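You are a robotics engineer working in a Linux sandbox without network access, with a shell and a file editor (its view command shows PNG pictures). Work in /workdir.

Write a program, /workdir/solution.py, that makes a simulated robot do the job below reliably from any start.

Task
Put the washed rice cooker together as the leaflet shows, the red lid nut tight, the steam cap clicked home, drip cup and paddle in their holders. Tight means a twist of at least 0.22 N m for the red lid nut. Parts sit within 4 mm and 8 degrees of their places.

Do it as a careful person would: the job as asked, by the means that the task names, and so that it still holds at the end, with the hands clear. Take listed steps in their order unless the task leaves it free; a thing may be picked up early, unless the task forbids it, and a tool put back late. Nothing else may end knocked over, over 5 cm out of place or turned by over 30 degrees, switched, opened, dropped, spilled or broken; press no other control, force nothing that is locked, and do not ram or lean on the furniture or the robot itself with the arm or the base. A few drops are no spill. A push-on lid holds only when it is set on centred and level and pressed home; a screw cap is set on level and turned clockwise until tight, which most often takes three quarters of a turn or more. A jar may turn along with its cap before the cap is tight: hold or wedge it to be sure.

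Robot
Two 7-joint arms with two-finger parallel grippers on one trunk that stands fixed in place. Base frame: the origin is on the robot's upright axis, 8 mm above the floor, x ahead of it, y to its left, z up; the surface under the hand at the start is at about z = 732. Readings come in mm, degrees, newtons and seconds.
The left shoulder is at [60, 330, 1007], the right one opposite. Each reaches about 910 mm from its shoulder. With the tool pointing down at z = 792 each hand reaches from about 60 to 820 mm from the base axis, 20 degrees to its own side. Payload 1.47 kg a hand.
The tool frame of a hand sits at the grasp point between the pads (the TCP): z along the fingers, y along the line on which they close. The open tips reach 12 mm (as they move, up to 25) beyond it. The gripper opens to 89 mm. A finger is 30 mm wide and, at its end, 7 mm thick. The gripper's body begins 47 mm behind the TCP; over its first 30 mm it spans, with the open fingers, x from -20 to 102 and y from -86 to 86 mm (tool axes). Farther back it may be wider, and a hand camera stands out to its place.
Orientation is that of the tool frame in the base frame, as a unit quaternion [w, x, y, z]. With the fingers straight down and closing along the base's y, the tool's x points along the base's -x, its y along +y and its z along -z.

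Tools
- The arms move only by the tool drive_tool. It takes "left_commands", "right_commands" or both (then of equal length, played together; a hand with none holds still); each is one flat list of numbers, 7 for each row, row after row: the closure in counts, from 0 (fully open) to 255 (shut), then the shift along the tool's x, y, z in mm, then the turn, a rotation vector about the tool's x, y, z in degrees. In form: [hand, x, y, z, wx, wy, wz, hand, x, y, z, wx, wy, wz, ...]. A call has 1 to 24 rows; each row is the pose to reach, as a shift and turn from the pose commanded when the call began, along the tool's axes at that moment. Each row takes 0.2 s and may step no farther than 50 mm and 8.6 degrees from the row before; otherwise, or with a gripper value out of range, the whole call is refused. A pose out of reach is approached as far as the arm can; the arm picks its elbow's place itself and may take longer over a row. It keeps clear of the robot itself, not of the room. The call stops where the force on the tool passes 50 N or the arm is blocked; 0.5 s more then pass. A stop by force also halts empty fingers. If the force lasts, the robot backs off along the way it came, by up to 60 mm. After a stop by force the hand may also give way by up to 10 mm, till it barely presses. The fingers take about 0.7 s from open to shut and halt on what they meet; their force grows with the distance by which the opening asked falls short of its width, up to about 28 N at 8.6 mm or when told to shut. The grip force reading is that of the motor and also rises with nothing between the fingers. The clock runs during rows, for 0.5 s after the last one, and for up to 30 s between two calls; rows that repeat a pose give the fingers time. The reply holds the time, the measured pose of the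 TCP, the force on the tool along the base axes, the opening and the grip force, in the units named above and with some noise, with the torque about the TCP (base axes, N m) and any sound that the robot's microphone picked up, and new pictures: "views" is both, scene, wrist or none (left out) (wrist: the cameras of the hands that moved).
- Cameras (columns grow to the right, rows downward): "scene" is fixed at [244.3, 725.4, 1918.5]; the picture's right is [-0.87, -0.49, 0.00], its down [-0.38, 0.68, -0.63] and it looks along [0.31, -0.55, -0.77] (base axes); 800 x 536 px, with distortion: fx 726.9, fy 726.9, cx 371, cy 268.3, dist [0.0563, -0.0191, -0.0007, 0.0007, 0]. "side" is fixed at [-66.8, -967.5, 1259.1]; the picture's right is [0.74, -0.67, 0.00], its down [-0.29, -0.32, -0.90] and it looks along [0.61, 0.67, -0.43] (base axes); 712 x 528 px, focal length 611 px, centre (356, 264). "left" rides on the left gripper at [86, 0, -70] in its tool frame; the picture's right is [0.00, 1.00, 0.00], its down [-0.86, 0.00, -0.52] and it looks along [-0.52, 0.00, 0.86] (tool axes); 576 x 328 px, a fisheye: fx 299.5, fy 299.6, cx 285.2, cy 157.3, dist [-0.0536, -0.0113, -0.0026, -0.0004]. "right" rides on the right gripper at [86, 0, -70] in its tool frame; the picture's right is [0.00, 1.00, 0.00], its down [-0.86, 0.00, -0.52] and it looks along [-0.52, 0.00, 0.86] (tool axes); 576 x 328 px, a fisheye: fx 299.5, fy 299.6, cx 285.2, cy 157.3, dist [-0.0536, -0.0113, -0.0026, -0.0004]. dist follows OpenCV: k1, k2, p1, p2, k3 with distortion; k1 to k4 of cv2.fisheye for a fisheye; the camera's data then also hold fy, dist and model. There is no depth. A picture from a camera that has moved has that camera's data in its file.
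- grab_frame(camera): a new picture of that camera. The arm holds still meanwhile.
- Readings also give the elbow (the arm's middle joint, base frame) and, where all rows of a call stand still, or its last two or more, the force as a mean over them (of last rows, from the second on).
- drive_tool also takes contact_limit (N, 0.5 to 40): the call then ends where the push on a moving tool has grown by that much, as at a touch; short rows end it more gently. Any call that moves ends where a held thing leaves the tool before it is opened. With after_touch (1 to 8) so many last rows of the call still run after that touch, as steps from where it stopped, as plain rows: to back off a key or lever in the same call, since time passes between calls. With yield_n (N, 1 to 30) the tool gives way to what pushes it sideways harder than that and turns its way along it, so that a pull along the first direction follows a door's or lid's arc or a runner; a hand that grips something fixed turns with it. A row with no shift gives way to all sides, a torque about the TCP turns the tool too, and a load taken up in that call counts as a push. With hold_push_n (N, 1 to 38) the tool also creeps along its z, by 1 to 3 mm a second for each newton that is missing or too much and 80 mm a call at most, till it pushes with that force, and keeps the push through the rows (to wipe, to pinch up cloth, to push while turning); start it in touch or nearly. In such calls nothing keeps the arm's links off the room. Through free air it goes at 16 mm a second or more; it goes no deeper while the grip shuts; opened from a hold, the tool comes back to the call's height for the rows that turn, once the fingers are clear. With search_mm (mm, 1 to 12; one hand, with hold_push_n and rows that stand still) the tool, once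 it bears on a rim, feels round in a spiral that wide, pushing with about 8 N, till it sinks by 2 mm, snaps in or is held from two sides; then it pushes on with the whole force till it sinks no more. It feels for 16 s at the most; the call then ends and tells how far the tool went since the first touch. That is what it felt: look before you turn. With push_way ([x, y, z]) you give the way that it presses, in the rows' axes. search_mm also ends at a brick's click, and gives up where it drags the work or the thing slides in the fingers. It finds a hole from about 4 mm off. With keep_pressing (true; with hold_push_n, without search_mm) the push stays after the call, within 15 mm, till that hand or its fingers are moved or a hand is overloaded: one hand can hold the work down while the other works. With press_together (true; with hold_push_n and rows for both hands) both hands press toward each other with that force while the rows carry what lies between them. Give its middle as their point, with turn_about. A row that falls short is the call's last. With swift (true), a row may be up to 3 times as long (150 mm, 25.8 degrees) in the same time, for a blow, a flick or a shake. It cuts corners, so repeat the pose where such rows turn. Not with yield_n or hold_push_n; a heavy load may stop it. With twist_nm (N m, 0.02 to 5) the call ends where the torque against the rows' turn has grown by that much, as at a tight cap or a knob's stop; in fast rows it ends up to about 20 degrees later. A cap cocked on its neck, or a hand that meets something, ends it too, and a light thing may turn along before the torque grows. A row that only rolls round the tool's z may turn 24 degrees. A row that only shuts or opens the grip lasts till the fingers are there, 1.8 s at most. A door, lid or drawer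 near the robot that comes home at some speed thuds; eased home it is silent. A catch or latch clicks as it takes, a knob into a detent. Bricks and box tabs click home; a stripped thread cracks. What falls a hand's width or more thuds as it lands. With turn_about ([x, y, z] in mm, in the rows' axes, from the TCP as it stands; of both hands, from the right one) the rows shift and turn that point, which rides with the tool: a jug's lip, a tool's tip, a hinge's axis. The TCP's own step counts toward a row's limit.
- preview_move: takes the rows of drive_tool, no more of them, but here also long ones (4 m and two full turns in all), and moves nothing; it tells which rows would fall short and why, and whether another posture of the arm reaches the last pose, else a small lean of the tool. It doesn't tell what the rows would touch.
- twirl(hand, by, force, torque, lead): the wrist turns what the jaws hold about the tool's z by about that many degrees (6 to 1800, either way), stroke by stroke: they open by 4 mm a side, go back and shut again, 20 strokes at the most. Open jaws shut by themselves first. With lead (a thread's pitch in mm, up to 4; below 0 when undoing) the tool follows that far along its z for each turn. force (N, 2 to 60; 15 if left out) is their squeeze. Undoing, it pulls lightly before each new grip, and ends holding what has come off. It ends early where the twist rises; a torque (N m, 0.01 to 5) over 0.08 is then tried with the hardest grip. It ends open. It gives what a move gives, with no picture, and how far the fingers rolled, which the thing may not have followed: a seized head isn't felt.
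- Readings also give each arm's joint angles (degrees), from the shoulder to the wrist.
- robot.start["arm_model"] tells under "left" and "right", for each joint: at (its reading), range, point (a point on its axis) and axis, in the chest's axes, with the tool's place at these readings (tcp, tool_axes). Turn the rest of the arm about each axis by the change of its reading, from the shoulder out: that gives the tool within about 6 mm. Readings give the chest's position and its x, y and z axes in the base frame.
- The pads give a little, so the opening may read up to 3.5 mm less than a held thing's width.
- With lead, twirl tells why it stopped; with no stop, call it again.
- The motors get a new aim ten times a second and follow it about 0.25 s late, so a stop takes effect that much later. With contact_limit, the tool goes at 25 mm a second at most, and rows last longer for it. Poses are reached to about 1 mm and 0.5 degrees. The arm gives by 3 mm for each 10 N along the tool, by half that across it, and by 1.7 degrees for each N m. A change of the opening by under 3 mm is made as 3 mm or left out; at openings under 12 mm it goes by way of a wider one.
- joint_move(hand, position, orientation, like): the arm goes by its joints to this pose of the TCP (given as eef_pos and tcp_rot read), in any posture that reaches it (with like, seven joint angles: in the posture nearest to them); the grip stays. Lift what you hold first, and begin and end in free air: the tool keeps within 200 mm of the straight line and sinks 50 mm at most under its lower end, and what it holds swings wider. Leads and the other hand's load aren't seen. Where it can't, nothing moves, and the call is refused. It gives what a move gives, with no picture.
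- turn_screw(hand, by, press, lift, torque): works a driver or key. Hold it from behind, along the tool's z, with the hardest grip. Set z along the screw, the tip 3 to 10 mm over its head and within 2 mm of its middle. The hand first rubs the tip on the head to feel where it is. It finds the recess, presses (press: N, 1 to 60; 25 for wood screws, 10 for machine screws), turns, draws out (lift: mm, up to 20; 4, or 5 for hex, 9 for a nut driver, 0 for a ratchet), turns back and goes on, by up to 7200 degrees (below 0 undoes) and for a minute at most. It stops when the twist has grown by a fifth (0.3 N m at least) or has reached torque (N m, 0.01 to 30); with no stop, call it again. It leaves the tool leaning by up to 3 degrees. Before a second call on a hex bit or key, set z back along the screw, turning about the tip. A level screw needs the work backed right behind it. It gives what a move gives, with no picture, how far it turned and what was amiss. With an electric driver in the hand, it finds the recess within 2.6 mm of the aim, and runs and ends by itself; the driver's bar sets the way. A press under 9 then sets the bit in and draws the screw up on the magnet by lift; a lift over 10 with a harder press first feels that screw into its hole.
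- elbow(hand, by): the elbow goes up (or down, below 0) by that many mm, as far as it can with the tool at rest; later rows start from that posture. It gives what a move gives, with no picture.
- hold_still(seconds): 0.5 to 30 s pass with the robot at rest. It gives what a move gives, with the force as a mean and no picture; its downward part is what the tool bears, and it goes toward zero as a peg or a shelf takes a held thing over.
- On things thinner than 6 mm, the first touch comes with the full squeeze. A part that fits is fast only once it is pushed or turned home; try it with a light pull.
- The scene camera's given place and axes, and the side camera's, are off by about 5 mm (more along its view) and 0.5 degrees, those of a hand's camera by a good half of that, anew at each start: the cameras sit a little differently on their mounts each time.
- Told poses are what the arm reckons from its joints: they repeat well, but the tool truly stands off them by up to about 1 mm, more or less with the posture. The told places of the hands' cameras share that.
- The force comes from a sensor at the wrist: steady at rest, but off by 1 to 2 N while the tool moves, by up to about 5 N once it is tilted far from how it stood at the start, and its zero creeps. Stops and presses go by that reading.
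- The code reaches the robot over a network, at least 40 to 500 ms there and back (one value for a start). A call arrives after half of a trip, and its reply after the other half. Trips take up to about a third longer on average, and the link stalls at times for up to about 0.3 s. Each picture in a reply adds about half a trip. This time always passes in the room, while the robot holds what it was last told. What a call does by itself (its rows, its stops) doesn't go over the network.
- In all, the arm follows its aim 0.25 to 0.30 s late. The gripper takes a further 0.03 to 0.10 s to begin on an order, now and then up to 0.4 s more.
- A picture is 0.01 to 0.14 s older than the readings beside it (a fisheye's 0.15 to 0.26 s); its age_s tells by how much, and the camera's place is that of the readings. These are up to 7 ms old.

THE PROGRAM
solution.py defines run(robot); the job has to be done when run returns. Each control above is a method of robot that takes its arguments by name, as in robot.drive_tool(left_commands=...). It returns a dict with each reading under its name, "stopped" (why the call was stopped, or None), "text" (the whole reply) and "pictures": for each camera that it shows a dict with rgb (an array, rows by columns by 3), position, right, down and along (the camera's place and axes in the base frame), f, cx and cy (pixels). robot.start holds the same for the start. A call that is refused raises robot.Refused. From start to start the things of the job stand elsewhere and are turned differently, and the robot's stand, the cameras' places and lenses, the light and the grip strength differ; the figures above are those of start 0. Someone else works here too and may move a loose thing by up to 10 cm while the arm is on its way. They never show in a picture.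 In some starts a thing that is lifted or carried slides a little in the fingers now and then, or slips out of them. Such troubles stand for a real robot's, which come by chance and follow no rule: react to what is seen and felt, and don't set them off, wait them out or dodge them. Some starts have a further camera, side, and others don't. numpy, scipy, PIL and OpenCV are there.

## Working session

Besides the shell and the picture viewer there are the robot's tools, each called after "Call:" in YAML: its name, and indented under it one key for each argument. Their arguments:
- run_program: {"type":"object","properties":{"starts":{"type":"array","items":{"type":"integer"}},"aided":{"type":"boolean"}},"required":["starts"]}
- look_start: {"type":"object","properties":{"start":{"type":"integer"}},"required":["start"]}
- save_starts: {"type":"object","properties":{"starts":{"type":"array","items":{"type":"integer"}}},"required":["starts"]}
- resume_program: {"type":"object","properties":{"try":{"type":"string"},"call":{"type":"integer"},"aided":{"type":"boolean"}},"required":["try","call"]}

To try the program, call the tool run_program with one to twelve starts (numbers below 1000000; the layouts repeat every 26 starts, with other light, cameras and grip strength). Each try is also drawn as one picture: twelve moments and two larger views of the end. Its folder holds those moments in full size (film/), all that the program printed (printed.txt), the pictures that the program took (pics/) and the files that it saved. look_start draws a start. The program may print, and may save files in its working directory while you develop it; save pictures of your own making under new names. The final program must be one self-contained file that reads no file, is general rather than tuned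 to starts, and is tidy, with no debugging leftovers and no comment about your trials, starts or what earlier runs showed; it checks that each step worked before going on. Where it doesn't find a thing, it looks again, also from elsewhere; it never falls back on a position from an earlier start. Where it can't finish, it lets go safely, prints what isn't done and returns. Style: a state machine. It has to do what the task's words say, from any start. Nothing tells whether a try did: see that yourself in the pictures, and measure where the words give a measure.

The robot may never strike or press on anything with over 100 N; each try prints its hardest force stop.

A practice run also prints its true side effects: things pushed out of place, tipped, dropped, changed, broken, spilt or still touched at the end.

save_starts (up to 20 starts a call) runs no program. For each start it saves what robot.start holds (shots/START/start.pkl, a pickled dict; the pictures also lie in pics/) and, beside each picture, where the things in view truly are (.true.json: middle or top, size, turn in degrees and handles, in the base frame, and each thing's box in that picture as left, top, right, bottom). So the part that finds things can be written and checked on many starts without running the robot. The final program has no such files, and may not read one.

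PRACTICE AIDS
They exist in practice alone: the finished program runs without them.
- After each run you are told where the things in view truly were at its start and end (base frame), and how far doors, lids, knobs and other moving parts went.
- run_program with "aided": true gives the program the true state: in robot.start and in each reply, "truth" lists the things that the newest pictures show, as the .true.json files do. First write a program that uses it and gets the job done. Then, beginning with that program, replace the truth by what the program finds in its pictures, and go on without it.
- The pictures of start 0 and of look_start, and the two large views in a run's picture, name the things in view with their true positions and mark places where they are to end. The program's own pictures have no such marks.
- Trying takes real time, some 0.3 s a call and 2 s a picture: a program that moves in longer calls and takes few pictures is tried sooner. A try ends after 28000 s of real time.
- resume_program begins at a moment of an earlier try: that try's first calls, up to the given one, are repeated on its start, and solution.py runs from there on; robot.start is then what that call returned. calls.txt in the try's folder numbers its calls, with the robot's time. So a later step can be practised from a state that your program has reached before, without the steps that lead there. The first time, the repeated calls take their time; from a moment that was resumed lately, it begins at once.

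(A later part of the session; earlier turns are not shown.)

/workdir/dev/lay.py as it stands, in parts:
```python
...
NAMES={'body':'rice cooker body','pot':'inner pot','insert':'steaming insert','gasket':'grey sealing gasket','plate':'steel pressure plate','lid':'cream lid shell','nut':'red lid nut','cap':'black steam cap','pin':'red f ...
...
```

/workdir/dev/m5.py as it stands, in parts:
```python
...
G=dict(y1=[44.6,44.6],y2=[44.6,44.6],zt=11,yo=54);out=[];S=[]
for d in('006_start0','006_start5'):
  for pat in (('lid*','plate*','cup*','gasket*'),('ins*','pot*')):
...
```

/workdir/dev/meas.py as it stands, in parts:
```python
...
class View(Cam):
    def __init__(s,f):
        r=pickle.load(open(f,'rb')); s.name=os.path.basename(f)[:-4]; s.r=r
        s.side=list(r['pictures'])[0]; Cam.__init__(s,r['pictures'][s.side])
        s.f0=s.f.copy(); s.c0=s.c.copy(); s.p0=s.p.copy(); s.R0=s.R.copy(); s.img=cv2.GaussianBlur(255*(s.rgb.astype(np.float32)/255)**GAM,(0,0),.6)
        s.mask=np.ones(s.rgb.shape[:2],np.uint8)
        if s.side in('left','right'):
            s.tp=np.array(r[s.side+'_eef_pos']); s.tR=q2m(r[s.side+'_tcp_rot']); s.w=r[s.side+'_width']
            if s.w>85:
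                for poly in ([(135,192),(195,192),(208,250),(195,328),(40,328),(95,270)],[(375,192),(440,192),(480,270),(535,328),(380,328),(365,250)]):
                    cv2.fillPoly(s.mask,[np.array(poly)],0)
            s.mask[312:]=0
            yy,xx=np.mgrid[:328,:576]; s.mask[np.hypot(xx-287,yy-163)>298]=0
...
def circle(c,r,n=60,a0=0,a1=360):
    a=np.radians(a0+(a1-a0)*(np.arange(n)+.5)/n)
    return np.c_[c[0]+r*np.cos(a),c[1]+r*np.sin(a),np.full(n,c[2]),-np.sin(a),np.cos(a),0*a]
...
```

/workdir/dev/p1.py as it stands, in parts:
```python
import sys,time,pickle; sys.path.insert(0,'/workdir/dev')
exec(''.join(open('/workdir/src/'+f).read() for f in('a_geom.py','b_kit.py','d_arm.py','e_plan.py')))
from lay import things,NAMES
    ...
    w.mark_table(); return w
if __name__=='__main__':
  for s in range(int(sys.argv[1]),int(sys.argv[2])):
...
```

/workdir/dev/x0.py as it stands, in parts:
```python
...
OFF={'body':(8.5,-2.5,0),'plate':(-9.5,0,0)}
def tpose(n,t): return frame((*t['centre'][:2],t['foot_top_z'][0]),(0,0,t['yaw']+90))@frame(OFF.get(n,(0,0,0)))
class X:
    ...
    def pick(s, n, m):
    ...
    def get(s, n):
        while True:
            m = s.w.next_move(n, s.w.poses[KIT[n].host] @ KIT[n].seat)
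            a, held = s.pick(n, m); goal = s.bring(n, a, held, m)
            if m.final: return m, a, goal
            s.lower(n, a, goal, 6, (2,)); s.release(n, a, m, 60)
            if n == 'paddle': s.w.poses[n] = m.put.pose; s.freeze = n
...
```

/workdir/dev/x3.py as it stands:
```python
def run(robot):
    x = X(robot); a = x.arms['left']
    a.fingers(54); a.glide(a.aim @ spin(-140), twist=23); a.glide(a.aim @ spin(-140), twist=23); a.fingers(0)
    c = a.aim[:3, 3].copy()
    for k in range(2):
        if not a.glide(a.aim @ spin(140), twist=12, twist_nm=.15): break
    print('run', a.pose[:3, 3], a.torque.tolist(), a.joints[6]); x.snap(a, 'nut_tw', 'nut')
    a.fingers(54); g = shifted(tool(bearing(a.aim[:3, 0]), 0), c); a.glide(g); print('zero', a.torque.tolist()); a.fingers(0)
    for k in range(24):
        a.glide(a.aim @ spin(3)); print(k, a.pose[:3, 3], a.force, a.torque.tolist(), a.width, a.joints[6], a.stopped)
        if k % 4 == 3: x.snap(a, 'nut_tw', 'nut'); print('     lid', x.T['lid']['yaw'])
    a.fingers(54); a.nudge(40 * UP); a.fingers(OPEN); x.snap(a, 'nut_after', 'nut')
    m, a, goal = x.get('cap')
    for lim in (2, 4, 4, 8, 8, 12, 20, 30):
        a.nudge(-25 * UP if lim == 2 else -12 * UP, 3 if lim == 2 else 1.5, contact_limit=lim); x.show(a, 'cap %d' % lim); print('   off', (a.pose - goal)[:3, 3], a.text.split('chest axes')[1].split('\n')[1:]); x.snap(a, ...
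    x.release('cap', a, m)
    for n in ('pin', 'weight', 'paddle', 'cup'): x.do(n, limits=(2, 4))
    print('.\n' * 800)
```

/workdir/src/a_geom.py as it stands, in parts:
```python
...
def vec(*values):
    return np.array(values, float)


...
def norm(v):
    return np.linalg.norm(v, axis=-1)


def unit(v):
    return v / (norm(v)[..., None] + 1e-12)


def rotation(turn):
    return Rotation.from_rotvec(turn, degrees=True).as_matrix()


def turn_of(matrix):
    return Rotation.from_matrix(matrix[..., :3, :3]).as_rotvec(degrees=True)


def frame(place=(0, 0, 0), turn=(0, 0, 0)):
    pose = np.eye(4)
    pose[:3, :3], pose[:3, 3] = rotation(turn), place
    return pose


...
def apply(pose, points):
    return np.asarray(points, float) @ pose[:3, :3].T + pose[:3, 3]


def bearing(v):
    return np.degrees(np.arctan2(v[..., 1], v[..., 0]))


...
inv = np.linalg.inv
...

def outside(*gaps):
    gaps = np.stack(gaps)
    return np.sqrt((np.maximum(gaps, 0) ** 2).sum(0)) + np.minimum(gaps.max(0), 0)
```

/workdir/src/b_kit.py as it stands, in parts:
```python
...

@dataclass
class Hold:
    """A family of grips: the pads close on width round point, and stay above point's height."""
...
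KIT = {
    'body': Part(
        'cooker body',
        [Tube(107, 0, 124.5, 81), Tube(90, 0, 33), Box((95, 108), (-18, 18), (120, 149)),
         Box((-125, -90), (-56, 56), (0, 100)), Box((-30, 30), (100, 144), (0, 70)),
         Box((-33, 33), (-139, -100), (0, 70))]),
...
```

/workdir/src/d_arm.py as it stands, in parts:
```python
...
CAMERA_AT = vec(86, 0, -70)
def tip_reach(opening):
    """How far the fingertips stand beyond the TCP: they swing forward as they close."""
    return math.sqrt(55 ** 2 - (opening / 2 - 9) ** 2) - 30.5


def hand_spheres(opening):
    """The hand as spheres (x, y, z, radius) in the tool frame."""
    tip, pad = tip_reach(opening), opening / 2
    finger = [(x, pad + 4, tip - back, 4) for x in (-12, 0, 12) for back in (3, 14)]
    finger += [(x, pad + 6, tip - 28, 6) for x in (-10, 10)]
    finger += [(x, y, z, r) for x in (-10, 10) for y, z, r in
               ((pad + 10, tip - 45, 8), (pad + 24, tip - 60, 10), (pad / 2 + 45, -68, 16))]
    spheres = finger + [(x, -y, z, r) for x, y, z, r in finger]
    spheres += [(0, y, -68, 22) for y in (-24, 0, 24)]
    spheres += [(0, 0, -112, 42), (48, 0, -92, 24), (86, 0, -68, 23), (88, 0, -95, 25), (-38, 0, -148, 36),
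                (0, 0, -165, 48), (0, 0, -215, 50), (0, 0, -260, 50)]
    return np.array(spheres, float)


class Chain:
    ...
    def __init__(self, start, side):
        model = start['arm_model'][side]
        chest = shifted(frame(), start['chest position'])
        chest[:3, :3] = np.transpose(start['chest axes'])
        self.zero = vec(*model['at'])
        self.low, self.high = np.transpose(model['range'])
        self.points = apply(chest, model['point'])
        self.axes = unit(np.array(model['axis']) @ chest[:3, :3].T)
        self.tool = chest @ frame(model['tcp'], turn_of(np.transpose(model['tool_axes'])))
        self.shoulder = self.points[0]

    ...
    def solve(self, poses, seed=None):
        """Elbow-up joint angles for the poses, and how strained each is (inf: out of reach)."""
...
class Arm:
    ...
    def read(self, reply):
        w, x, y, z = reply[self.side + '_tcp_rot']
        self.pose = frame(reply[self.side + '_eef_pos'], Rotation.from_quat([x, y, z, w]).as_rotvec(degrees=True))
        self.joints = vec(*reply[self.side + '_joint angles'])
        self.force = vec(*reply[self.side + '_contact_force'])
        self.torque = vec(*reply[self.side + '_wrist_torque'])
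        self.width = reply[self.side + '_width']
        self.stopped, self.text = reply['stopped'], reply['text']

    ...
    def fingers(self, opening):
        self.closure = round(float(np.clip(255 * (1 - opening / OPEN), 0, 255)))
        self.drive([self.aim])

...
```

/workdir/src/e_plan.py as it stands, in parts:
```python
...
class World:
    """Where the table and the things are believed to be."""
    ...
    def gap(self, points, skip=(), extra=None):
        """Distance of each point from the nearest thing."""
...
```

View /workdir/dev/a.png

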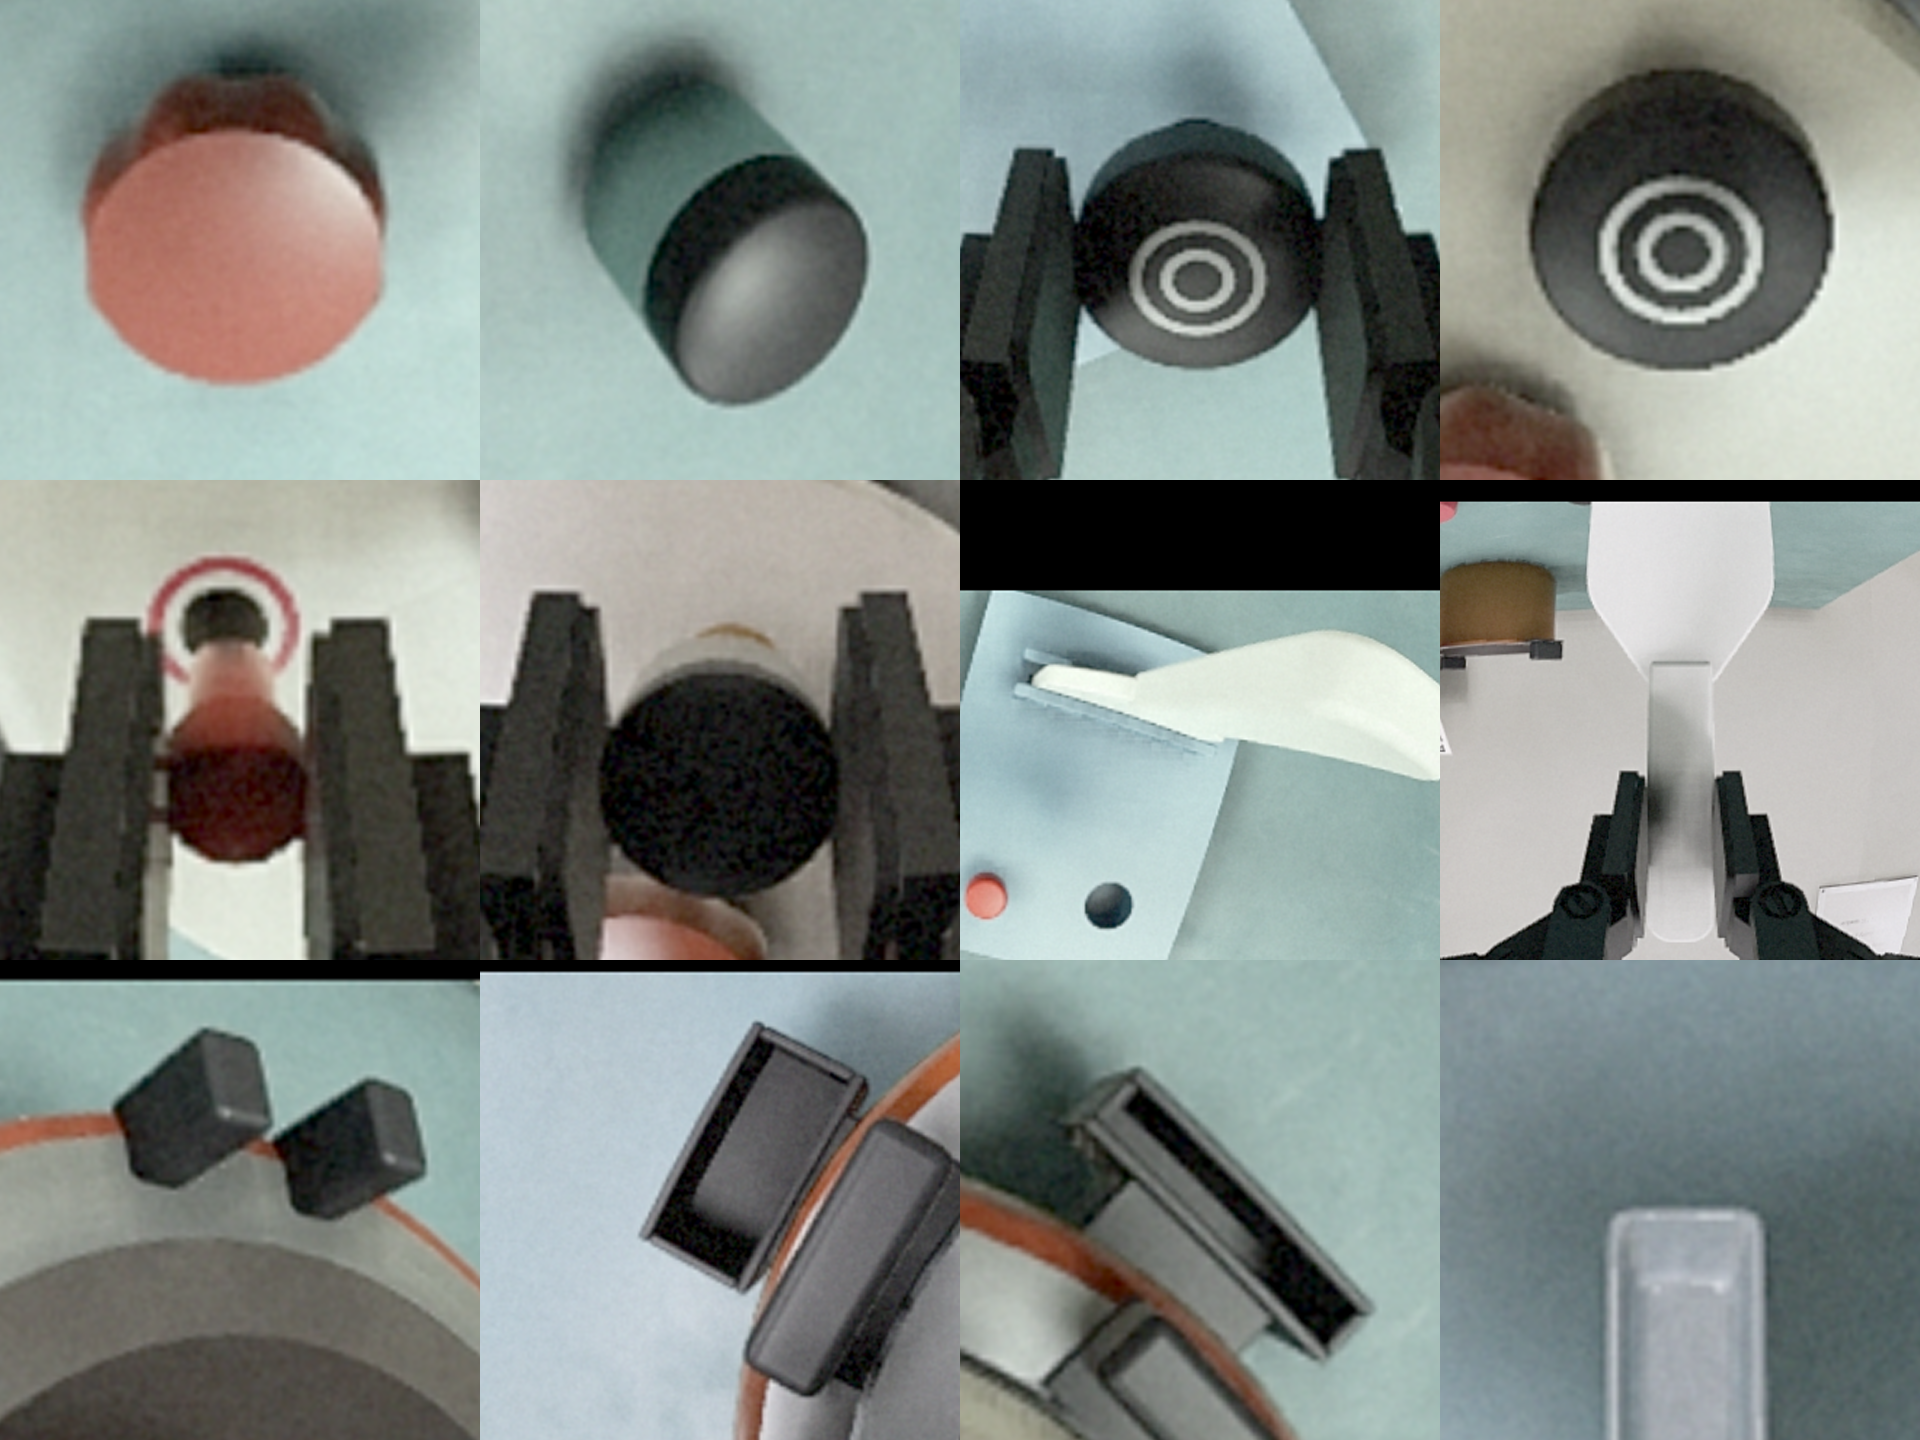

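```bash
cd /workdir/src; python - <<'E'
s=open('a_geom.py').read()
a=s.index("@dataclass\nclass Tube")
s=s[:a]+'''# ---------------------------------------------------------------- shapes
# edges(eye) gives rows of a point and its tangent on the lines that a camera at eye can see.

@dataclass
class Ring:
    radius: float
    z: float
    at: tuple = (0, 0)

    def edges(self, eye=None):
        a = np.linspace(0, 2 * math.pi, 12 + int(self.radius / 2), endpoint=False)
        out, along = np.c_[np.cos(a), np.sin(a), 0 * a], np.c_[-np.sin(a), np.cos(a), 0 * a]
        return np.c_[vec(*self.at, self.z) + self.radius * out, along]


@dataclass
class Line:
    corners: list

    def edges(self, eye=None):
        corners, rows = np.array(self.corners, float), []
        for a, b in zip(corners, corners[1:]):
            length = norm(b - a)
            trim = min(3 / length, .25)
            rows += [[*(a + t * (b - a)), *unit(b - a)] for t in np.linspace(trim, 1 - trim, 3 + int(length / 12))]
        return np.array(rows)


@dataclass
class Tube:
    outer: float
    low: float
    high: float
    inner: float = -1e3
    at: tuple = (0, 0)

    def distance(self, p):
        r = np.hypot(p[..., 0] - self.at[0], p[..., 1] - self.at[1])
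        return outside(np.maximum(r - self.outer, self.inner - r),
                       np.maximum(p[..., 2] - self.high, self.low - p[..., 2]))

    def outline(self):
        return [row[:3] for z in (self.low, self.high) for row in Ring(self.outer, z, self.at).edges()[::2]]

    def edges(self, eye):
        towards = eye[:2] - self.at
        if norm(towards) < self.outer + .12 * abs(eye[2] - self.high):
            return np.zeros((0, 6))
        side = math.degrees(math.acos(self.outer / norm(towards)))
        return np.vstack([Line(apply(frame((*self.at, 0), (0, 0, bearing(towards) + angle)),
                                     [(self.outer, 0, self.low), (self.outer, 0, self.high)])).edges()
                          for angle in (side, -side)])


@dataclass
class Box:
    x: tuple
    y: tuple
    z: tuple
    bevel: float = 0

    def distance(self, p):
        return outside(*(np.maximum(p[..., i] - high, low - p[..., i])
                         for i, (low, high) in enumerate((self.x, self.y, self.z))))

    def outline(self):
        return list(itertools.product(*(np.linspace(low, high, 2 + int((high - low) / 45))
                                        for low, high in (self.x, self.y, self.z))))

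    def edges(self, eye):
        spans = np.array([self.x, self.y, self.z], float)
        middle, half, axes = spans.mean(1), np.ptp(spans, axis=1) / 2 - self.bevel, np.eye(3)
        rows = [np.zeros((0, 6))]
        for i, a, b in itertools.product(range(3), (-1, 1), (-1, 1)):
            faces = np.array([a * axes[i - 1], b * axes[i - 2]])
            point = middle + faces.sum(0) * half
            if np.prod(faces @ (eye - point)) < 0:
                out = unit(np.cross(axes[i], eye - point))
                point += self.bevel * out * np.sign(out @ faces.sum(0))
                rows.append(Line([point - axes[i] * half, point + axes[i] * half]).edges())
        return np.vstack(rows)


'''+s[s.index("def outside"):]
open('a_geom.py','w').write(s)
E
cat > c_vision.py <<'E'
# ---------------------------------------------------------------- seeing

def ramp(value, zero, one):
    return np.clip((value - zero) / (one - zero), 0, 1)


class View:
    """A picture from a hand's fisheye camera, with maps of its edges and colours."""

    def __init__(self, picture, hand, opening, mount):
        told = frame(picture['position'], turn_of(np.transpose([picture[k] for k in ('right', 'down', 'along')])))
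        self.pose, self.hand = told @ mount, hand
        self.focal, self.centre = vec(picture['f'], picture['fy']), vec(picture['cx'], picture['cy'])
        self.bend = np.r_[picture['dist'][::-1], 1]
        rgb = picture['rgb'].astype(np.float32)
        self.light = cv2.GaussianBlur((rgb / 255) ** 2.2, (0, 0), .6)
        self.log = np.log(cv2.GaussianBlur(rgb, (0, 0), .9) + 12)
        gx, gy = (cv2.Sobel(self.log, cv2.CV_32F, *way, scale=1 / 8) for way in ((1, 0), (0, 1)))
        xx, yy, xy = (gx * gx).mean(2), (gy * gy).mean(2), (gx * gy).mean(2)
        self.grain = cv2.GaussianBlur(np.dstack([xx - yy, 2 * xy]) / (xx + yy + .035 ** 2)[..., None], (0, 0), .8)
        rows, columns = np.indices(rgb.shape[:2])
        self.clear = (np.hypot(columns - self.centre[0], rows - self.centre[1]) < .98 * self.focal[0]).astype(np.uint8)
        self.clear[:3] = self.clear[-14:] = self.clear[:, :3] = self.clear[:, -3:] = 0
        for box in finger_boxes(opening) if opening is not None else ():
            corners = self.project(apply(hand, box.outline()))
            cv2.fillConvexPoly(self.clear, cv2.convexHull(corners.round().astype(np.int32)), 0)
        self.colours = {}

    def project(self, points):
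        local = (points - self.pose[:3, 3]) @ self.pose[:3, :3]
        r = np.hypot(local[..., 0], local[..., 1]) + 1e-9
        angle = np.minimum(np.arctan2(r, local[..., 2]), 1.35)
        return local[..., :2] * (angle * np.polyval(self.bend, angle ** 2) / r)[..., None] * self.focal + self.centre

    def lookup(self, image, pixels):
        index = np.clip(pixels + .5, 0, vec(*image.shape[1::-1]) - 1).astype(np.int32)
        return image[index[..., 1], index[..., 0]]

    def trace(self, poses, edges):
        """Pixels and normals in the picture of edges placed at each of the poses."""
        turn = poses[:, :3, :3].transpose(0, 2, 1)
        points = edges[:, :3] @ turn + poses[:, None, :3, 3]
        pixels = self.project(points)
        return pixels, unit(self.project(points + .2 * edges[:, 3:] @ turn) - pixels)[..., ::-1] * (-1, 1)

    def snap(self, pixels, normals, reach):
        """How far along each normal the nearest strong edge lies; nan where there is none."""
        steps = np.arange(-reach - 1, reach + 1.1, .5)
        line = pixels[:, None] + normals[:, None] * steps[:, None]
        along = normals[:, None, ::-1] * (-1, 1)
        profile = sum(cv2.remap(self.light, (line + k * along).astype(np.float32), None, cv2.INTER_CUBIC)
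                      for k in (-1.2, 0, 1.2)).clip(0) / 3
        slope = norm(profile[:, 2:] - profile[:, :-2])
        shade = np.log(profile ** (1 / 2.2) + .08)
        contrast = norm(shade[:, 4:] - shade[:, :-4])
        before, here, after = slope[:, :-2], slope[:, 1:-1], slope[:, 2:]
        free = self.lookup(self.clear, line) > 0
        peak = (here >= before) & (here > after) & (contrast > .07) & free[:, 4:] & free[:, :-4]
        merit = peak * np.sqrt(contrast) * np.exp(-.8 * (steps[2:-2] / reach) ** 2)
        offset = steps[2:-2] + .25 * (before - after) / np.minimum(before - 2 * here + after, -1e-9)
        best = np.arange(len(pixels)), merit.argmax(1)
        return np.where(peak[best], offset[best], np.nan)

    def sort_colours(self, table):
        """Sorts the pixels by how much redder and brighter they are than the table top."""
        pixels = self.project(np.array([(x, y, table) for x, y in work_area(12)]))
        sample = self.lookup(self.log, pixels)[self.lookup(self.clear, pixels) > 0]
        warmth, shine = (self.log @ mix - np.median(sample @ mix) for mix in (vec(1, -1, 0), vec(1, 1, 1) / 3))
        blueness = self.log @ vec(0, -1, 1) - np.median(sample @ vec(0, -1, 1))
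        self.colours = {
            'red': ramp(warmth, .4, .65),
            'plain': ramp(warmth, .04, .14) * ramp(warmth, .75, .5),
            'dark': ramp(shine, .05, -.4),
            'light': ramp(shine, .1, .35),
            'pale': ramp(shine + 2 * warmth, 0, .25),
            'blue': ramp(blueness, .02, .1),
            'table': ramp(abs(warmth), .18, .08)}


def work_area(step):
    return itertools.product(np.arange(330, 1030, step), np.arange(-820, 680, step))


def agreement(views, edges, poses):
    """For each pose, how well the edges (one array for each view) lie on edges of the pictures."""
    total, seen = np.zeros(len(poses)), np.zeros(len(poses))
    for view, lines in zip(views, edges):
        pixels, normals = view.trace(poses, lines)
        grain, clear = view.lookup(view.grain, pixels), view.lookup(view.clear, pixels)
        x, y = normals[..., 0], normals[..., 1]
        total += (clear * (grain[..., 0] * (x * x - y * y) + grain[..., 1] * 2 * x * y)).sum(1)
        seen += clear.sum(1)
    return total / np.maximum(seen, .6 * max(map(len, edges)) + 1)


def varied(pose, pivot, changes):
    """The pose shifted and turned about pivot by each row (x, y, z, turn about x, y, z) of changes."""
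    changes, point = np.array(changes, float), apply(pose, pivot)
    steps = np.tile(np.eye(4), (len(changes), 1, 1))
    steps[:, :3, :3] = rotation(changes[:, 3:])
    steps[:, :3, 3] = point + changes[:, :3] - steps[:, :3, :3] @ point
    return steps @ pose


def grid(*spans):
    """All combinations of values; each span is (limit, step), or 0 for a value that stays 0."""
    return list(itertools.product(*(np.arange(-span[0], span[0] + 1e-6, span[1]) if span else [0] for span in spans)))


def fit(views, edges_of, guess, pivot, spread, prior=None):
    """Refines a pose on the pictures' edges, with spread (6 sigmas) round prior. Gives it and its share of hits."""
    pose, prior = guess, guess if prior is None else prior
    for reach in (5, 3, 2, 2):
        probes = varied(pose, pivot, np.r_[np.zeros((1, 6)), .01 * np.eye(6)])
        slopes, offsets, expected = [], [], 0
        for view in views:
            edges = edges_of(pose, view)
            pixels, normals = view.trace(probes, edges)
            clear = view.lookup(view.clear, pixels[0]) > 0
            if clear.any():
                slopes.append(((pixels[1:] - pixels[0]) * normals[0]).sum(2).T[clear] / .01)
                offsets.append(view.snap(pixels[0, clear], normals[0, clear], reach))
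                expected = max(expected, .35 * len(edges), 12)
        if not offsets:
            return guess, 0
        slopes, offsets = np.vstack(slopes), np.nan_to_num(np.concatenate(offsets), nan=1e3)
        away = np.r_[apply(pose, pivot) - apply(prior, pivot), turn_of(pose @ inv(prior))]
        stiffness, step = 1 / np.square(np.maximum(spread, 1e-3)), np.zeros(6)
        for scale in np.geomspace(reach, reach / 2.2, 6):
            weights = 1 / (1 + ((offsets - slopes @ step) / scale) ** 2) ** 2
            step = np.linalg.solve(slopes.T @ (slopes * weights[:, None]) + np.diag(stiffness),
                                   slopes.T @ (weights * offsets) - stiffness * away)
        pose = varied(pose, pivot, [step])[0]
    return pose, (abs(offsets - slopes @ step) < .9).sum() / max(len(offsets), expected)


def camera_mount(pictures):
    """How the camera really sits against its told place, from (picture, hand pose) pairs with open fingers."""
    views = [View(picture, hand, None, frame()) for picture, hand in pictures]
    for view in views:
        view.pose = inv(view.hand) @ view.pose
    edges = np.vstack([line.edges() for line in OPEN_FINGERS])
    guesses = varied(frame(), (0, 0, 0), grid((9, .75), (9, .75), (6, 2), 0, 0, 0))
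    best = guesses[np.argsort(-agreement(views, [edges] * len(views), guesses))[:4]]
    seen, share = max((fit(views, lambda *_: edges, guess, CAMERA_AT, (5, 5, 5, .3, .3, .3), frame()) for guess in best),
                      key=lambda found: found[1])
    return inv(views[0].pose) @ inv(seen) @ views[0].pose, share


E
python - <<'E'
s=open('/workdir/src/d_arm.py').read()
s=s.replace('''def hand_spheres(''','''OPEN_FINGERS = [Line([(x, side * y, z) for x, y, z in corners]) for side in (-1, 1) for corners in (
    [(14, 44, 10), (-14, 44, 10), (-14, 44.1, -24)], [(15, 47, 10.75), (15, 55, 10.75)],
    [(15, 52.2, 11), (15, 52.2, -4)])]


def finger_boxes(opening):
    """What the fingers hide from their camera, in the tool frame."""
    tip, pad = tip_reach(opening), opening / 2
    return [Box((-x, x), sorted((side * (pad + inner), side * (pad + outer))), (tip - back, tip - front))
            for side in (-1, 1)
            for x, inner, outer, front, back in ((15.5, 0, 11, 0, 40), (17, 3, 19, 22, 60), (19, 8, 42, 40, 75))]


def hand_spheres(''')
open('/workdir/src/d_arm.py','w').write(s)
E
cd /workdir; cat > dev/v.py <<'E'
import sys,time,pickle,glob,os; sys.path.insert(0,'/workdir/dev')
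exec(''.join(open('/workdir/src/'+f).read() for f in('a_geom.py','b_kit.py','d_arm.py','c_vision.py','e_plan.py')))
from lay import things,NAMES
np.set_printoptions(precision=2,suppress=True,linewidth=200)
SHORT={v:k for k,v in NAMES.items()}
OFF={'body':(8.5,-2.5,0),'plate':(-9.5,0,0)}
def tpose(n,t): return frame((*t['centre'][:2],t['foot_top_z'][0]),(0,0,t['yaw']+90))@frame(OFF.get(n,(0,0,0)))
def hand_of(r,side):
    w,x,y,z=r[side+'_tcp_rot']; return frame(r[side+'_eef_pos'],Rotation.from_quat([x,y,z,w]).as_rotvec(degrees=True))
def raw(f):
    r=pickle.load(open(f,'rb')); side=list(r['pictures'])[0]
    if 'hand' not in r: r['hand']=hand_of(r,side); r['width']=r[side+'_width']
    r['side']=side; r['pic']=r['pictures'][side]; r['name']=f.split('/')[-2][1:3]+'_'+f.split('start')[-1].replace('/',':')[:-4]; return r
def load(*dirs):
    R=[raw(f) for d in dirs for f in sorted(glob.glob(f'/workdir/runs/{d}/*.pkl'))]; M={}; V=[]
    for side in('left','right'):
        P=[(r['pic'],r['hand']) for r in R if r['side']==side and r['width']>88.5]
        if P: M[side],sh=camera_mount(P[::max(1,len(P)//8)])
    for r in R:
        v=View(r['pic'],r['hand'],r['width'],M[r['side']]); v.rgb=r['pic']['rgb']; v.name=r['name']; v.r=r
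        v.T={SHORT[t['name']]:t for t in r.get('truth',[]) if t['name'] in SHORT}; v.P={n:tpose(n,t) for n,t in v.T.items()}; V.append(v)
    return V
def tile(tiles,cols,out='/workdir/dev/a.png'):
    tiles=list(tiles)
    while len(tiles)%cols: tiles.append(tiles[0]*0)
    cv2.imwrite(out,np.vstack([np.hstack(tiles[i:i+cols]) for i in range(0,len(tiles),cols)])[...,::-1])
def zoom(v,pts,size=380,text='',gamma=.7):
    uv=v.project(pts); ok=v.lookup(v.clear,uv)>0; u=uv[ok] if ok.any() else uv
    lo,hi=u.min(0),u.max(0);c=(lo+hi)/2;k=size/((hi-lo).max()+24)
    A=np.array([[k,0,size/2-k*c[0]],[0,k,size/2-k*c[1]]])
    im=cv2.warpAffine((255*(v.rgb/255.)**gamma).astype(np.uint8),A,(size,size),flags=cv2.INTER_CUBIC)
    for p in u@A[:,:2].T+A[:,2]:
        if abs(p).max()<5000: cv2.circle(im,(int(p[0]*16),int(p[1]*16)),18,(255,255,0),-1,cv2.LINE_AA,4)
    cv2.putText(im,getattr(v,'name','')+' '+text,(3,14),0,.45,(255,0,255)); return im
E
cat > dev/v1.py <<'E'
from v import *
T=[]
for s in range(26):
    st=pickle.load(open(f'/workdir/shots/{s}/start.pkl','rb')); o=[]
    for side in('left','right'):
        t=time.time(); M,sh=camera_mount([(st['pictures'][side],hand_of(st,side))]); o+=[M[:3,3].round(1),turn_of(M),'%.2f'%sh]
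    if s<8 or min(float(o[2]),float(o[5]))<.8: print(s,*o,'%.1f'%(time.time()-t))
print(open('cal_006_start0.json').read()[:600])
V=load('008_start9','012_start9')
for v in V:
    if any(k in v.name for k in('06_ins','07_ins','10_cap','43_cup')):
        im=(255*(v.rgb/255.)**.6).astype(np.uint8); im[cv2.Canny(v.clear*255,50,100)>0]=(255,0,0); T.append(cv2.resize(im[150:],None,fx=1.6,fy=1.6))
tile(T,2)
E
cd dev; python v1.py
```

```text
0 [ 0.6  1.4 -0.5] [-0.02  0.03 -0.01] 0.88 [-2.1  0.2 -5.4] [0.01 0.02 0.08] 0.94 0.1
1 [ 1.3 -2.4 -3.4] [ 0.01 -0.05 -0.25] 0.91 [ 3.9 -0.4  0. ] [ 0.02 -0.01 -0.07] 0.91 0.1
2 [-1.8  3.3 -4.1] [-0.01  0.01  0.05] 0.91 [-0.4 -3.7  2.7] [ 0.07  0.01 -0.05] 0.94 0.1
3 [1.1 0.5 2.3] [-0.01  0.08  0.22] 0.91 [ 2.3 -1.4  4.6] [ 0.02 -0.03 -0.11] 0.94 0.1
4 [-0.  -3.1  0.7] [ 0.03  0.01 -0.1 ] 0.91 [ 0.7 -0.2  2.7] [ 0.02 -0.04 -0.16] 0.94 0.1
5 [2.2 2.2 1.2] [-0.03  0.04  0.07] 0.94 [ 1.2  0.6 -3.8] [-0.01  0.01 -0.04] 0.97 0.1
6 [ 2.3 -0.5  2.8] [0.01 0.04 0.06] 0.94 [ 1.8  0.8 -0.9] [-0.01 -0.   -0.22] 0.91 0.1
7 [2.4 1.8 3.9] [-0.01  0.01 -0.13] 0.91 [ 0.7 -0.6  5. ] [ 0.01 -0.03 -0.12] 0.88 0.1
15 [ 1.2  0.7 -1.6] [-0.01  0.05  0.12] 0.91 [2.4 0.3 6.4] [0.01 0.01 0.01] 0.78 0.1
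{"m_left": [0.4699524622594523, 0.7484083066150802, 0.22302817204440903, -0.24852390398494387, 0.2286670398548715, -0.0544837824172105], "m_right": [-2.585345713112799, 0.7932645654823778, -5.837636970921728, 0.15133138989215178, 0.21479085885108665, 0.086312050335515]}
```

View /workdir/dev/a.png

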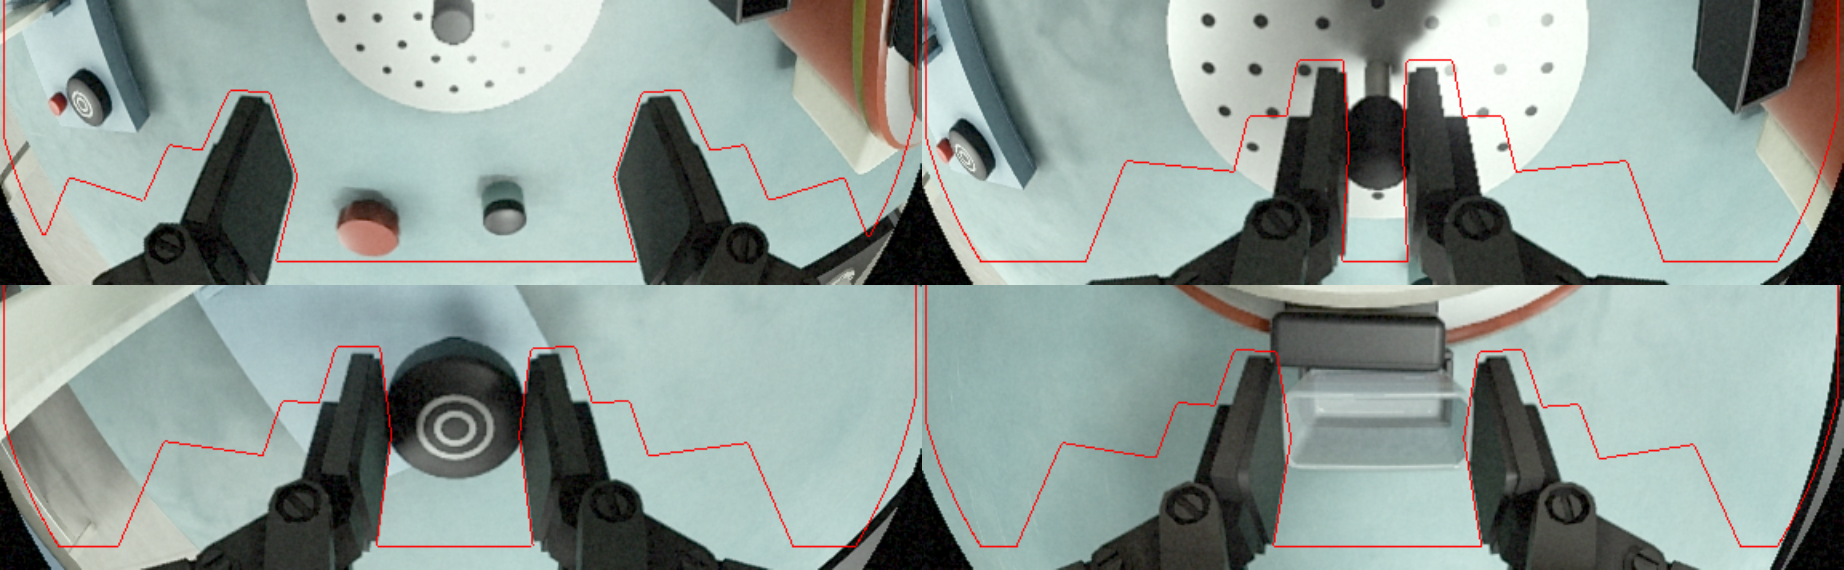

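```bash
cd /workdir; sed -i 's/((15.5, 0, 11, 0, 40), (17, 3, 19, 22, 60), (19, 8, 42, 40, 75))/\\\n            ((15.5, 0, 10, 0, 40), (17, 3, 16, 22, 60), (19, 8, 25, 42, 75), (19, 8, 50, 60, 80))/' src/d_arm.py; sed -i 's/back in \\$/back in/' src/d_arm.py
cat > dev/v2.py <<'E'
from v import *
if not os.path.exists('/tmp/V.pkl'):
    V=load('008_start9','009_start9','012_start9')+load('008_start3')+load('013_start23')+load('013_start7')+load('013_start11')+load('006_start0')+load('006_start5')
    pickle.dump(V,open('/tmp/V.pkl','wb'))
V=pickle.load(open('/tmp/V.pkl','rb'))
def visible(v,name,pose,E,solids):
    w=World({}); w.poses={k:p for k,p in v.P.items() if k!=name and v.T[k]['tilt']<6}
    P=apply(pose,E[:,:3]); ray=P[:,None]+unit(v.pose[:3,3]-P)[:,None]*np.geomspace(4,np.min(norm(v.pose[:3,3]-P)),50)[:,None]
    loc=apply(inv(pose),ray)
    return (w.gap(ray).min(1)>0)&(np.min([s.distance(loc) for s in solids],0).min(1)>-1)
def tune(name,marks,P,solids=None,pick=lambda v:True,far=300,show=5):
    K=list(P); x=np.array([P[k] for k in K],float); solids=solids or KIT[name].solids
    def E(x,eye): return np.vstack([m.edges(eye) for m in marks(**dict(zip(K,x)))])
    U=[[v,v.P[name]] for v in V if name in v.P and v.T[name]['tilt']<2 and pick(v) and norm(v.pose[:3,3]-vec(*v.T[name]['centre']))<far]
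    def eo(pose,v):
        e=E(x,apply(inv(pose),v.pose[:3,3])); k=visible(v,name,pose,e,solids); k[0]=True; return e[k]
    sp=vec(1.5,1.5,.5,.3,.3,1); x0=x.copy()
    for it in range(4):
        A=np.eye(len(x))*.3; b=(x0-x)*.3; S=[]
        for u in U:
            v=u[0]
            if it==0:
                G=varied(u[1],(0,0,0),grid((3,1),(3,1),0,0,0,0)); u[1]=G[agreement([v],[eo(u[1],v)],G).argmax()]
            u[1],sh=fit([v],eo,u[1],(0,0,0),sp,v.P[name]); S.append(sh)
            if sh<.3: continue
            eye=apply(inv(u[1]),v.pose[:3,3]); e=E(x,eye); px,nn=v.trace(varied(u[1],(0,0,0),np.r_[np.zeros((1,6)),.01*np.eye(6)]),e)
            k=visible(v,name,u[1],e,solids)&(v.lookup(v.clear,px[0])>0); reach=(4,3,2,2)[it]
            off=np.nan_to_num(v.snap(px[0],nn[0],reach),nan=1e3); w=k/(1+(off/(reach/1.5))**2)**2
            Jp=((px[1:]-px[0])*nn[0]).sum(2).T/.01; Jx=[]
            for i in range(len(x)):
                e2=E(x+1e-4*np.eye(len(x))[i],eye); Jx.append(((v.trace(u[1][None],e2)[0][0]-px[0])*nn[0]).sum(1)/1e-4 if len(e2)==len(e) else 0*off)
            J=np.c_[np.array(Jx).T,Jp]; H=J.T@(J*w[:,None]); g=J.T@(w*off); n=len(x)
            H[n:,n:]+=np.diag(1/sp**2); g[n:]-=np.r_[(u[1]-v.P[name])[:3,3],turn_of(u[1]@inv(v.P[name]))]/sp**2
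            Q=H[:n,n:]@inv(H[n:,n:]); A+=H[:n,:n]-Q@H[n:,:n]; b+=g[:n]-Q@g[n:]
        x=x+np.linalg.solve(A,b)
    S=np.array(S); D=np.array([np.r_[(inv(u[0].P[name])@u[1])[:3,3],turn_of(inv(u[0].P[name])@u[1])] for u in U])[S>.4]
    print(name,len(U),(S>.4).sum(),'share %.2f'%np.median(S[S>.3]),' '.join(f'{k}={a:.1f}({s:.1f})' for k,a,s in zip(K,x,np.sqrt(np.diag(inv(A))))),'\n   bias',D.mean(0),'sd',D.std(0))
    G=[i for i in np.argsort([norm(u[0].pose[:3,3]-u[1][:3,3]) for u in U]) if S[i]>.3]
    return [zoom(U[i][0],apply(U[i][1],eo(U[i][1],U[i][0])[:,:3]),text='%.2f'%S[i]) for i in np.array(G)[np.linspace(0,len(G)*.7,show).astype(int)]]
def mirror(b): return [b,Box(b.x,(-b.y[1],-b.y[0]),b.z,b.bevel)]
if __name__=='__main__':
  T=[]
  if sys.argv[1]=='a':
    T+=tune('body',lambda R,z,r,zr,px0,px1,py0,py1,pz,cx,cy0,cy1,cz0,cz1,hx,hy0,hy1,hz0,hz1:[Ring(R,z),Ring(r,zr),*mirror(Box((px0,px1),(py0,py1),(125,pz),1.5)),Box((-cx,cx),(cy0,cy1),(cz0,cz1),.5),Box((-hx,hx),(hy0,hy1),(hz0,hz1),.5)],
      dict(R=102,z=124.5,r=81.2,zr=121,px0=96,px1=107,py0=9,py1=18,pz=149,cx=29,cy0=113,cy1=143,cz0=48,cz1=70,hx=32.5,hy0=-138,hy1=-123,hz0=28,hz1=70),[Tube(106,0,119,82),Tube(100,0,122,85)],far=340,pick=lambda v:'nut_tw' not in v.name and '_side' not in v.name and 'cap_down' not in v.name)
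    T+=tune('pot',lambda R,r,z,ex,y0,y1,z0,z1:[Ring(R,z),Ring(r,z),*mirror(Box((-ex,ex),(y0,y1),(z0,z1),2.5))],dict(R=88,r=75.3,z=94.5,ex=20,y0=93,y1=106,z0=92,z1=112),[Tube(87,91,94,76),Tube(78,0,94,76)],pick=lambda v:'pot' in v.name or 'ins' in v.name)
    T+=tune('plate',lambda R,z,ty,tx,px,pr,pz,sr:[Ring(R,z),Line([(87,-ty,z),(tx,-ty,z),(tx,ty,z),(87,ty,z)]),Tube(pr,12,pz,at=(px,0)),Ring(pr,pz,(px,0)),Tube(sr,12,30)],dict(R=87,z=9,ty=7.7,tx=106,px=52,pr=4.6,pz=53,sr=7),pick=lambda v:'plate' in v.name or 'cup' in v.name[:12] and v.name[:2]=='06')
    T+=tune('lid',lambda R,z,r0,px,pr,qx,qy,qr,cx,cy,cr,h0,h1,hy,hz,a,b:[Ring(R,z),Ring(r0,24),Ring(pr,24,(px,0)),Ring(qr,24,(qx,qy)),Ring(a,24,(qx,qy)),Ring(b,24,(qx,qy)),Ring(cr,24,(cx,cy)),Box((h0,h1),(-hy,hy),(24,hz),2.5)],
      dict(R=86,z=22,r0=8,px=52,pr=6,qx=12,qy=52,qr=5.8,cx=12,cy=-52,cr=9,h0=-58,h1=-44,hy=26,hz=40,a=8.5,b=10),[Tube(85,0,23)],pick=lambda v:'nut_tw' not in v.name and 'cap_down' not in v.name)
  else:
    tune('insert',lambda R,z,k,z0,z1:[Ring(R,z),Tube(k,z0,z1),Ring(k,z1)],dict(R=69,z=16,k=8,z0=44,z1=61),pick=lambda v:'ins' in v.name)
    tune('gasket',lambda R,z,r:[Ring(R,z),Ring(r,z)],dict(R=87.5,z=14,r=70.5),pick=lambda v:'gasket' in v.name)
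    ok=lambda v:'nut_tw' not in v.name and 'cap_down' not in v.name and '_side' not in v.name
    T+=tune('nut',lambda R,z,S:[Ring(R,z),Tube(S,2,20)],dict(R=19,z=24,S=20),pick=ok,far=220,show=3)
    T+=tune('weight',lambda R,z,S,z2:[Ring(R,z),Ring(S,z2),Tube(S,0,z2)],dict(R=11,z=26,S=13,z2=18),[Tube(12.5,0,18),Tube(11.5,0,25)],pick=ok,far=220,show=3)
    T+=tune('cap',lambda R,z,a,b,c,d,zt:[Ring(R,z),Ring(a,zt),Ring(b,zt),Ring(c,zt),Ring(d,zt)],dict(R=19,z=22,a=10,b=8.5,c=5.3,d=3.8,zt=26),[Tube(18,12,21)],pick=ok,far=200,show=3)
    T+=tune('pin',lambda R,z,S,s:[Ring(R,z),Tube(S,22,29),Tube(s,0,17),Ring(s,0)],dict(R=6.5,z=30,S=7,s=4.5),pick=ok,far=200,show=3)
    T+=tune('cup',lambda x,y,z:[Line([(x,y,z),(-x,y,z),(-x,-y,z),(x,-y,z),(x,y,z)])],dict(x=25,y=11,z=48),pick=ok,far=230,show=4)
    T+=tune('paddle',lambda hx,hy,z,bx,by,z0,z1,z2:[Box((-hx,hx),(-hy,hy),(80,z),3),Box((-bx,bx),(-by,by),(z0,z1),1),Line([(0,by,z1),(0,hy,z2)]),Line([(0,-by,z1),(0,-hy,z2)])],dict(hx=5,hy=10.5,z=165,bx=2.5,by=28,z0=10,z1=57,z2=81),pick=ok,far=330,show=4)
  tile(T,5,'/workdir/dev/%s.png'%sys.argv[1])
E
cd dev; rm -f /tmp/V.pkl; python v2.py b; python v2.py a
```

```text
insert 30 30 share 0.93 R=68.7(0.1) z=16.5(0.4) k=7.9(0.0) z0=44.0(1.8) z1=61.4(0.3) 
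   bias [ 0.25 -0.05  0.   -0.01  0.04  0.  ] sd [0.6  0.74 0.29 0.06 0.08 0.  ]
gasket 14 14 share 0.86 R=87.3(0.2) z=14.0(0.4) r=69.4(0.2) 
   bias [ 0.24  0.47 -0.05 -0.15  0.03  0.  ] sd [0.58 0.53 0.24 0.13 0.07 0.  ]
nut 19 12 share 0.84 R=18.9(0.1) z=23.5(0.5) S=20.5(0.1) 
   bias [-0.31  0.66 -0.   -0.   -0.   -0.  ] sd [0.41 0.5  0.08 0.01 0.03 0.  ]
weight 13 8 share 0.65 R=11.7(0.1) z=25.7(0.7) S=13.4(0.1) z2=17.8(0.8) 
   bias [-0.05 -0.97  0.05 -0.    0.01  0.  ] sd [0.73 0.87 0.07 0.03 0.02 0.  ]
cap 19 7 share 0.97 R=19.2(0.1) z=22.8(0.7) a=9.7(0.1) b=8.2(0.1) c=5.2(0.1) d=3.7(0.1) zt=26.3(0.7) 
   bias [ 0.05  0.87  0.01 -0.02  0.    0.  ] sd [0.39 0.47 0.09 0.03 0.02 0.  ]
pin 17 9 share 0.64 R=6.9(0.1) z=28.5(0.5) S=7.4(0.1) s=5.0(0.1) 
   bias [-0.33  0.51  0.03 -0.01  0.    0.  ] sd [0.61 1.04 0.04 0.02 0.02 0.  ]
cup 33 28 share 0.87 x=24.6(0.1) y=10.6(0.1) z=48.1(0.4) 
   bias [-0.08 -0.    0.    0.   -0.   -0.02] sd [0.48 0.73 0.1  0.03 0.02 0.36]
paddle 58 27 share 0.59 hx=5.2(0.1) hy=10.0(0.1) z=164.8(0.2) bx=2.5(0.2) by=27.8(0.1) z0=9.9(1.8) z1=54.5(0.3) z2=81.2(0.3) 
   bias [-0.    0.18 -0.04 -0.01 -0.06  0.02] sd [1.08 1.08 0.17 0.13 0.15 0.23]
body 112 76 share 0.83 R=101.4(0.1) z=125.9(0.1) r=80.6(0.1) zr=122.9(0.1) px0=93.6(0.1) px1=106.2(0.1) py0=8.7(0.0) py1=18.0(0.0) pz=150.0(0.1) cx=29.0(0.1) cy0=113.2(0.1) cy1=143.0(0.1) cz0=48.7(0.3) cz1=73.4(0.3) hx=33.0(0.1) hy0=-137.7(0.2) hy1=-123.1(0.2) hz0=28.8(0.4) hz1=70.7(0.3) 
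   bias [ 0.33  0.03 -0.05  0.01  0.01 -0.08] sd [0.65 0.63 0.29 0.12 0.09 0.31]
pot 29 24 share 0.92 R=87.9(0.2) r=75.4(0.1) z=94.3(0.3) ex=20.1(0.1) y0=93.3(0.2) y1=105.8(0.2) z0=91.9(0.3) z1=112.0(0.3) 
   bias [ 0.22 -0.01 -0.01  0.02 -0.05  0.23] sd [0.5  0.81 0.29 0.07 0.08 0.22]
plate 19 19 share 0.90 R=86.4(0.2) z=10.5(0.4) ty=7.6(0.1) tx=105.1(0.3) px=51.6(0.2) pr=4.7(0.0) pz=53.2(0.4) sr=6.8(0.1) 
   bias [-0.1  -0.35 -0.02  0.02 -0.01  0.03] sd [0.87 0.56 0.52 0.1  0.2  0.37]
lid 52 41 share 0.95 R=86.1(0.1) z=22.0(0.1) r0=7.7(0.0) px=52.1(0.1) pr=5.5(0.0) qx=12.1(0.1) qy=52.0(0.0) qr=5.3(0.0) cx=12.1(0.1) cy=-52.0(0.1) cr=8.5(0.0) h0=-57.8(0.1) h1=-44.1(0.1) hy=25.9(0.1) hz=39.9(0.1) a=9.4(0.0) b=9.5(0.0) 
   bias [0.28 0.15 0.03 0.05 0.   0.14] sd [0.9  0.59 0.34 0.11 0.09 0.45]
```

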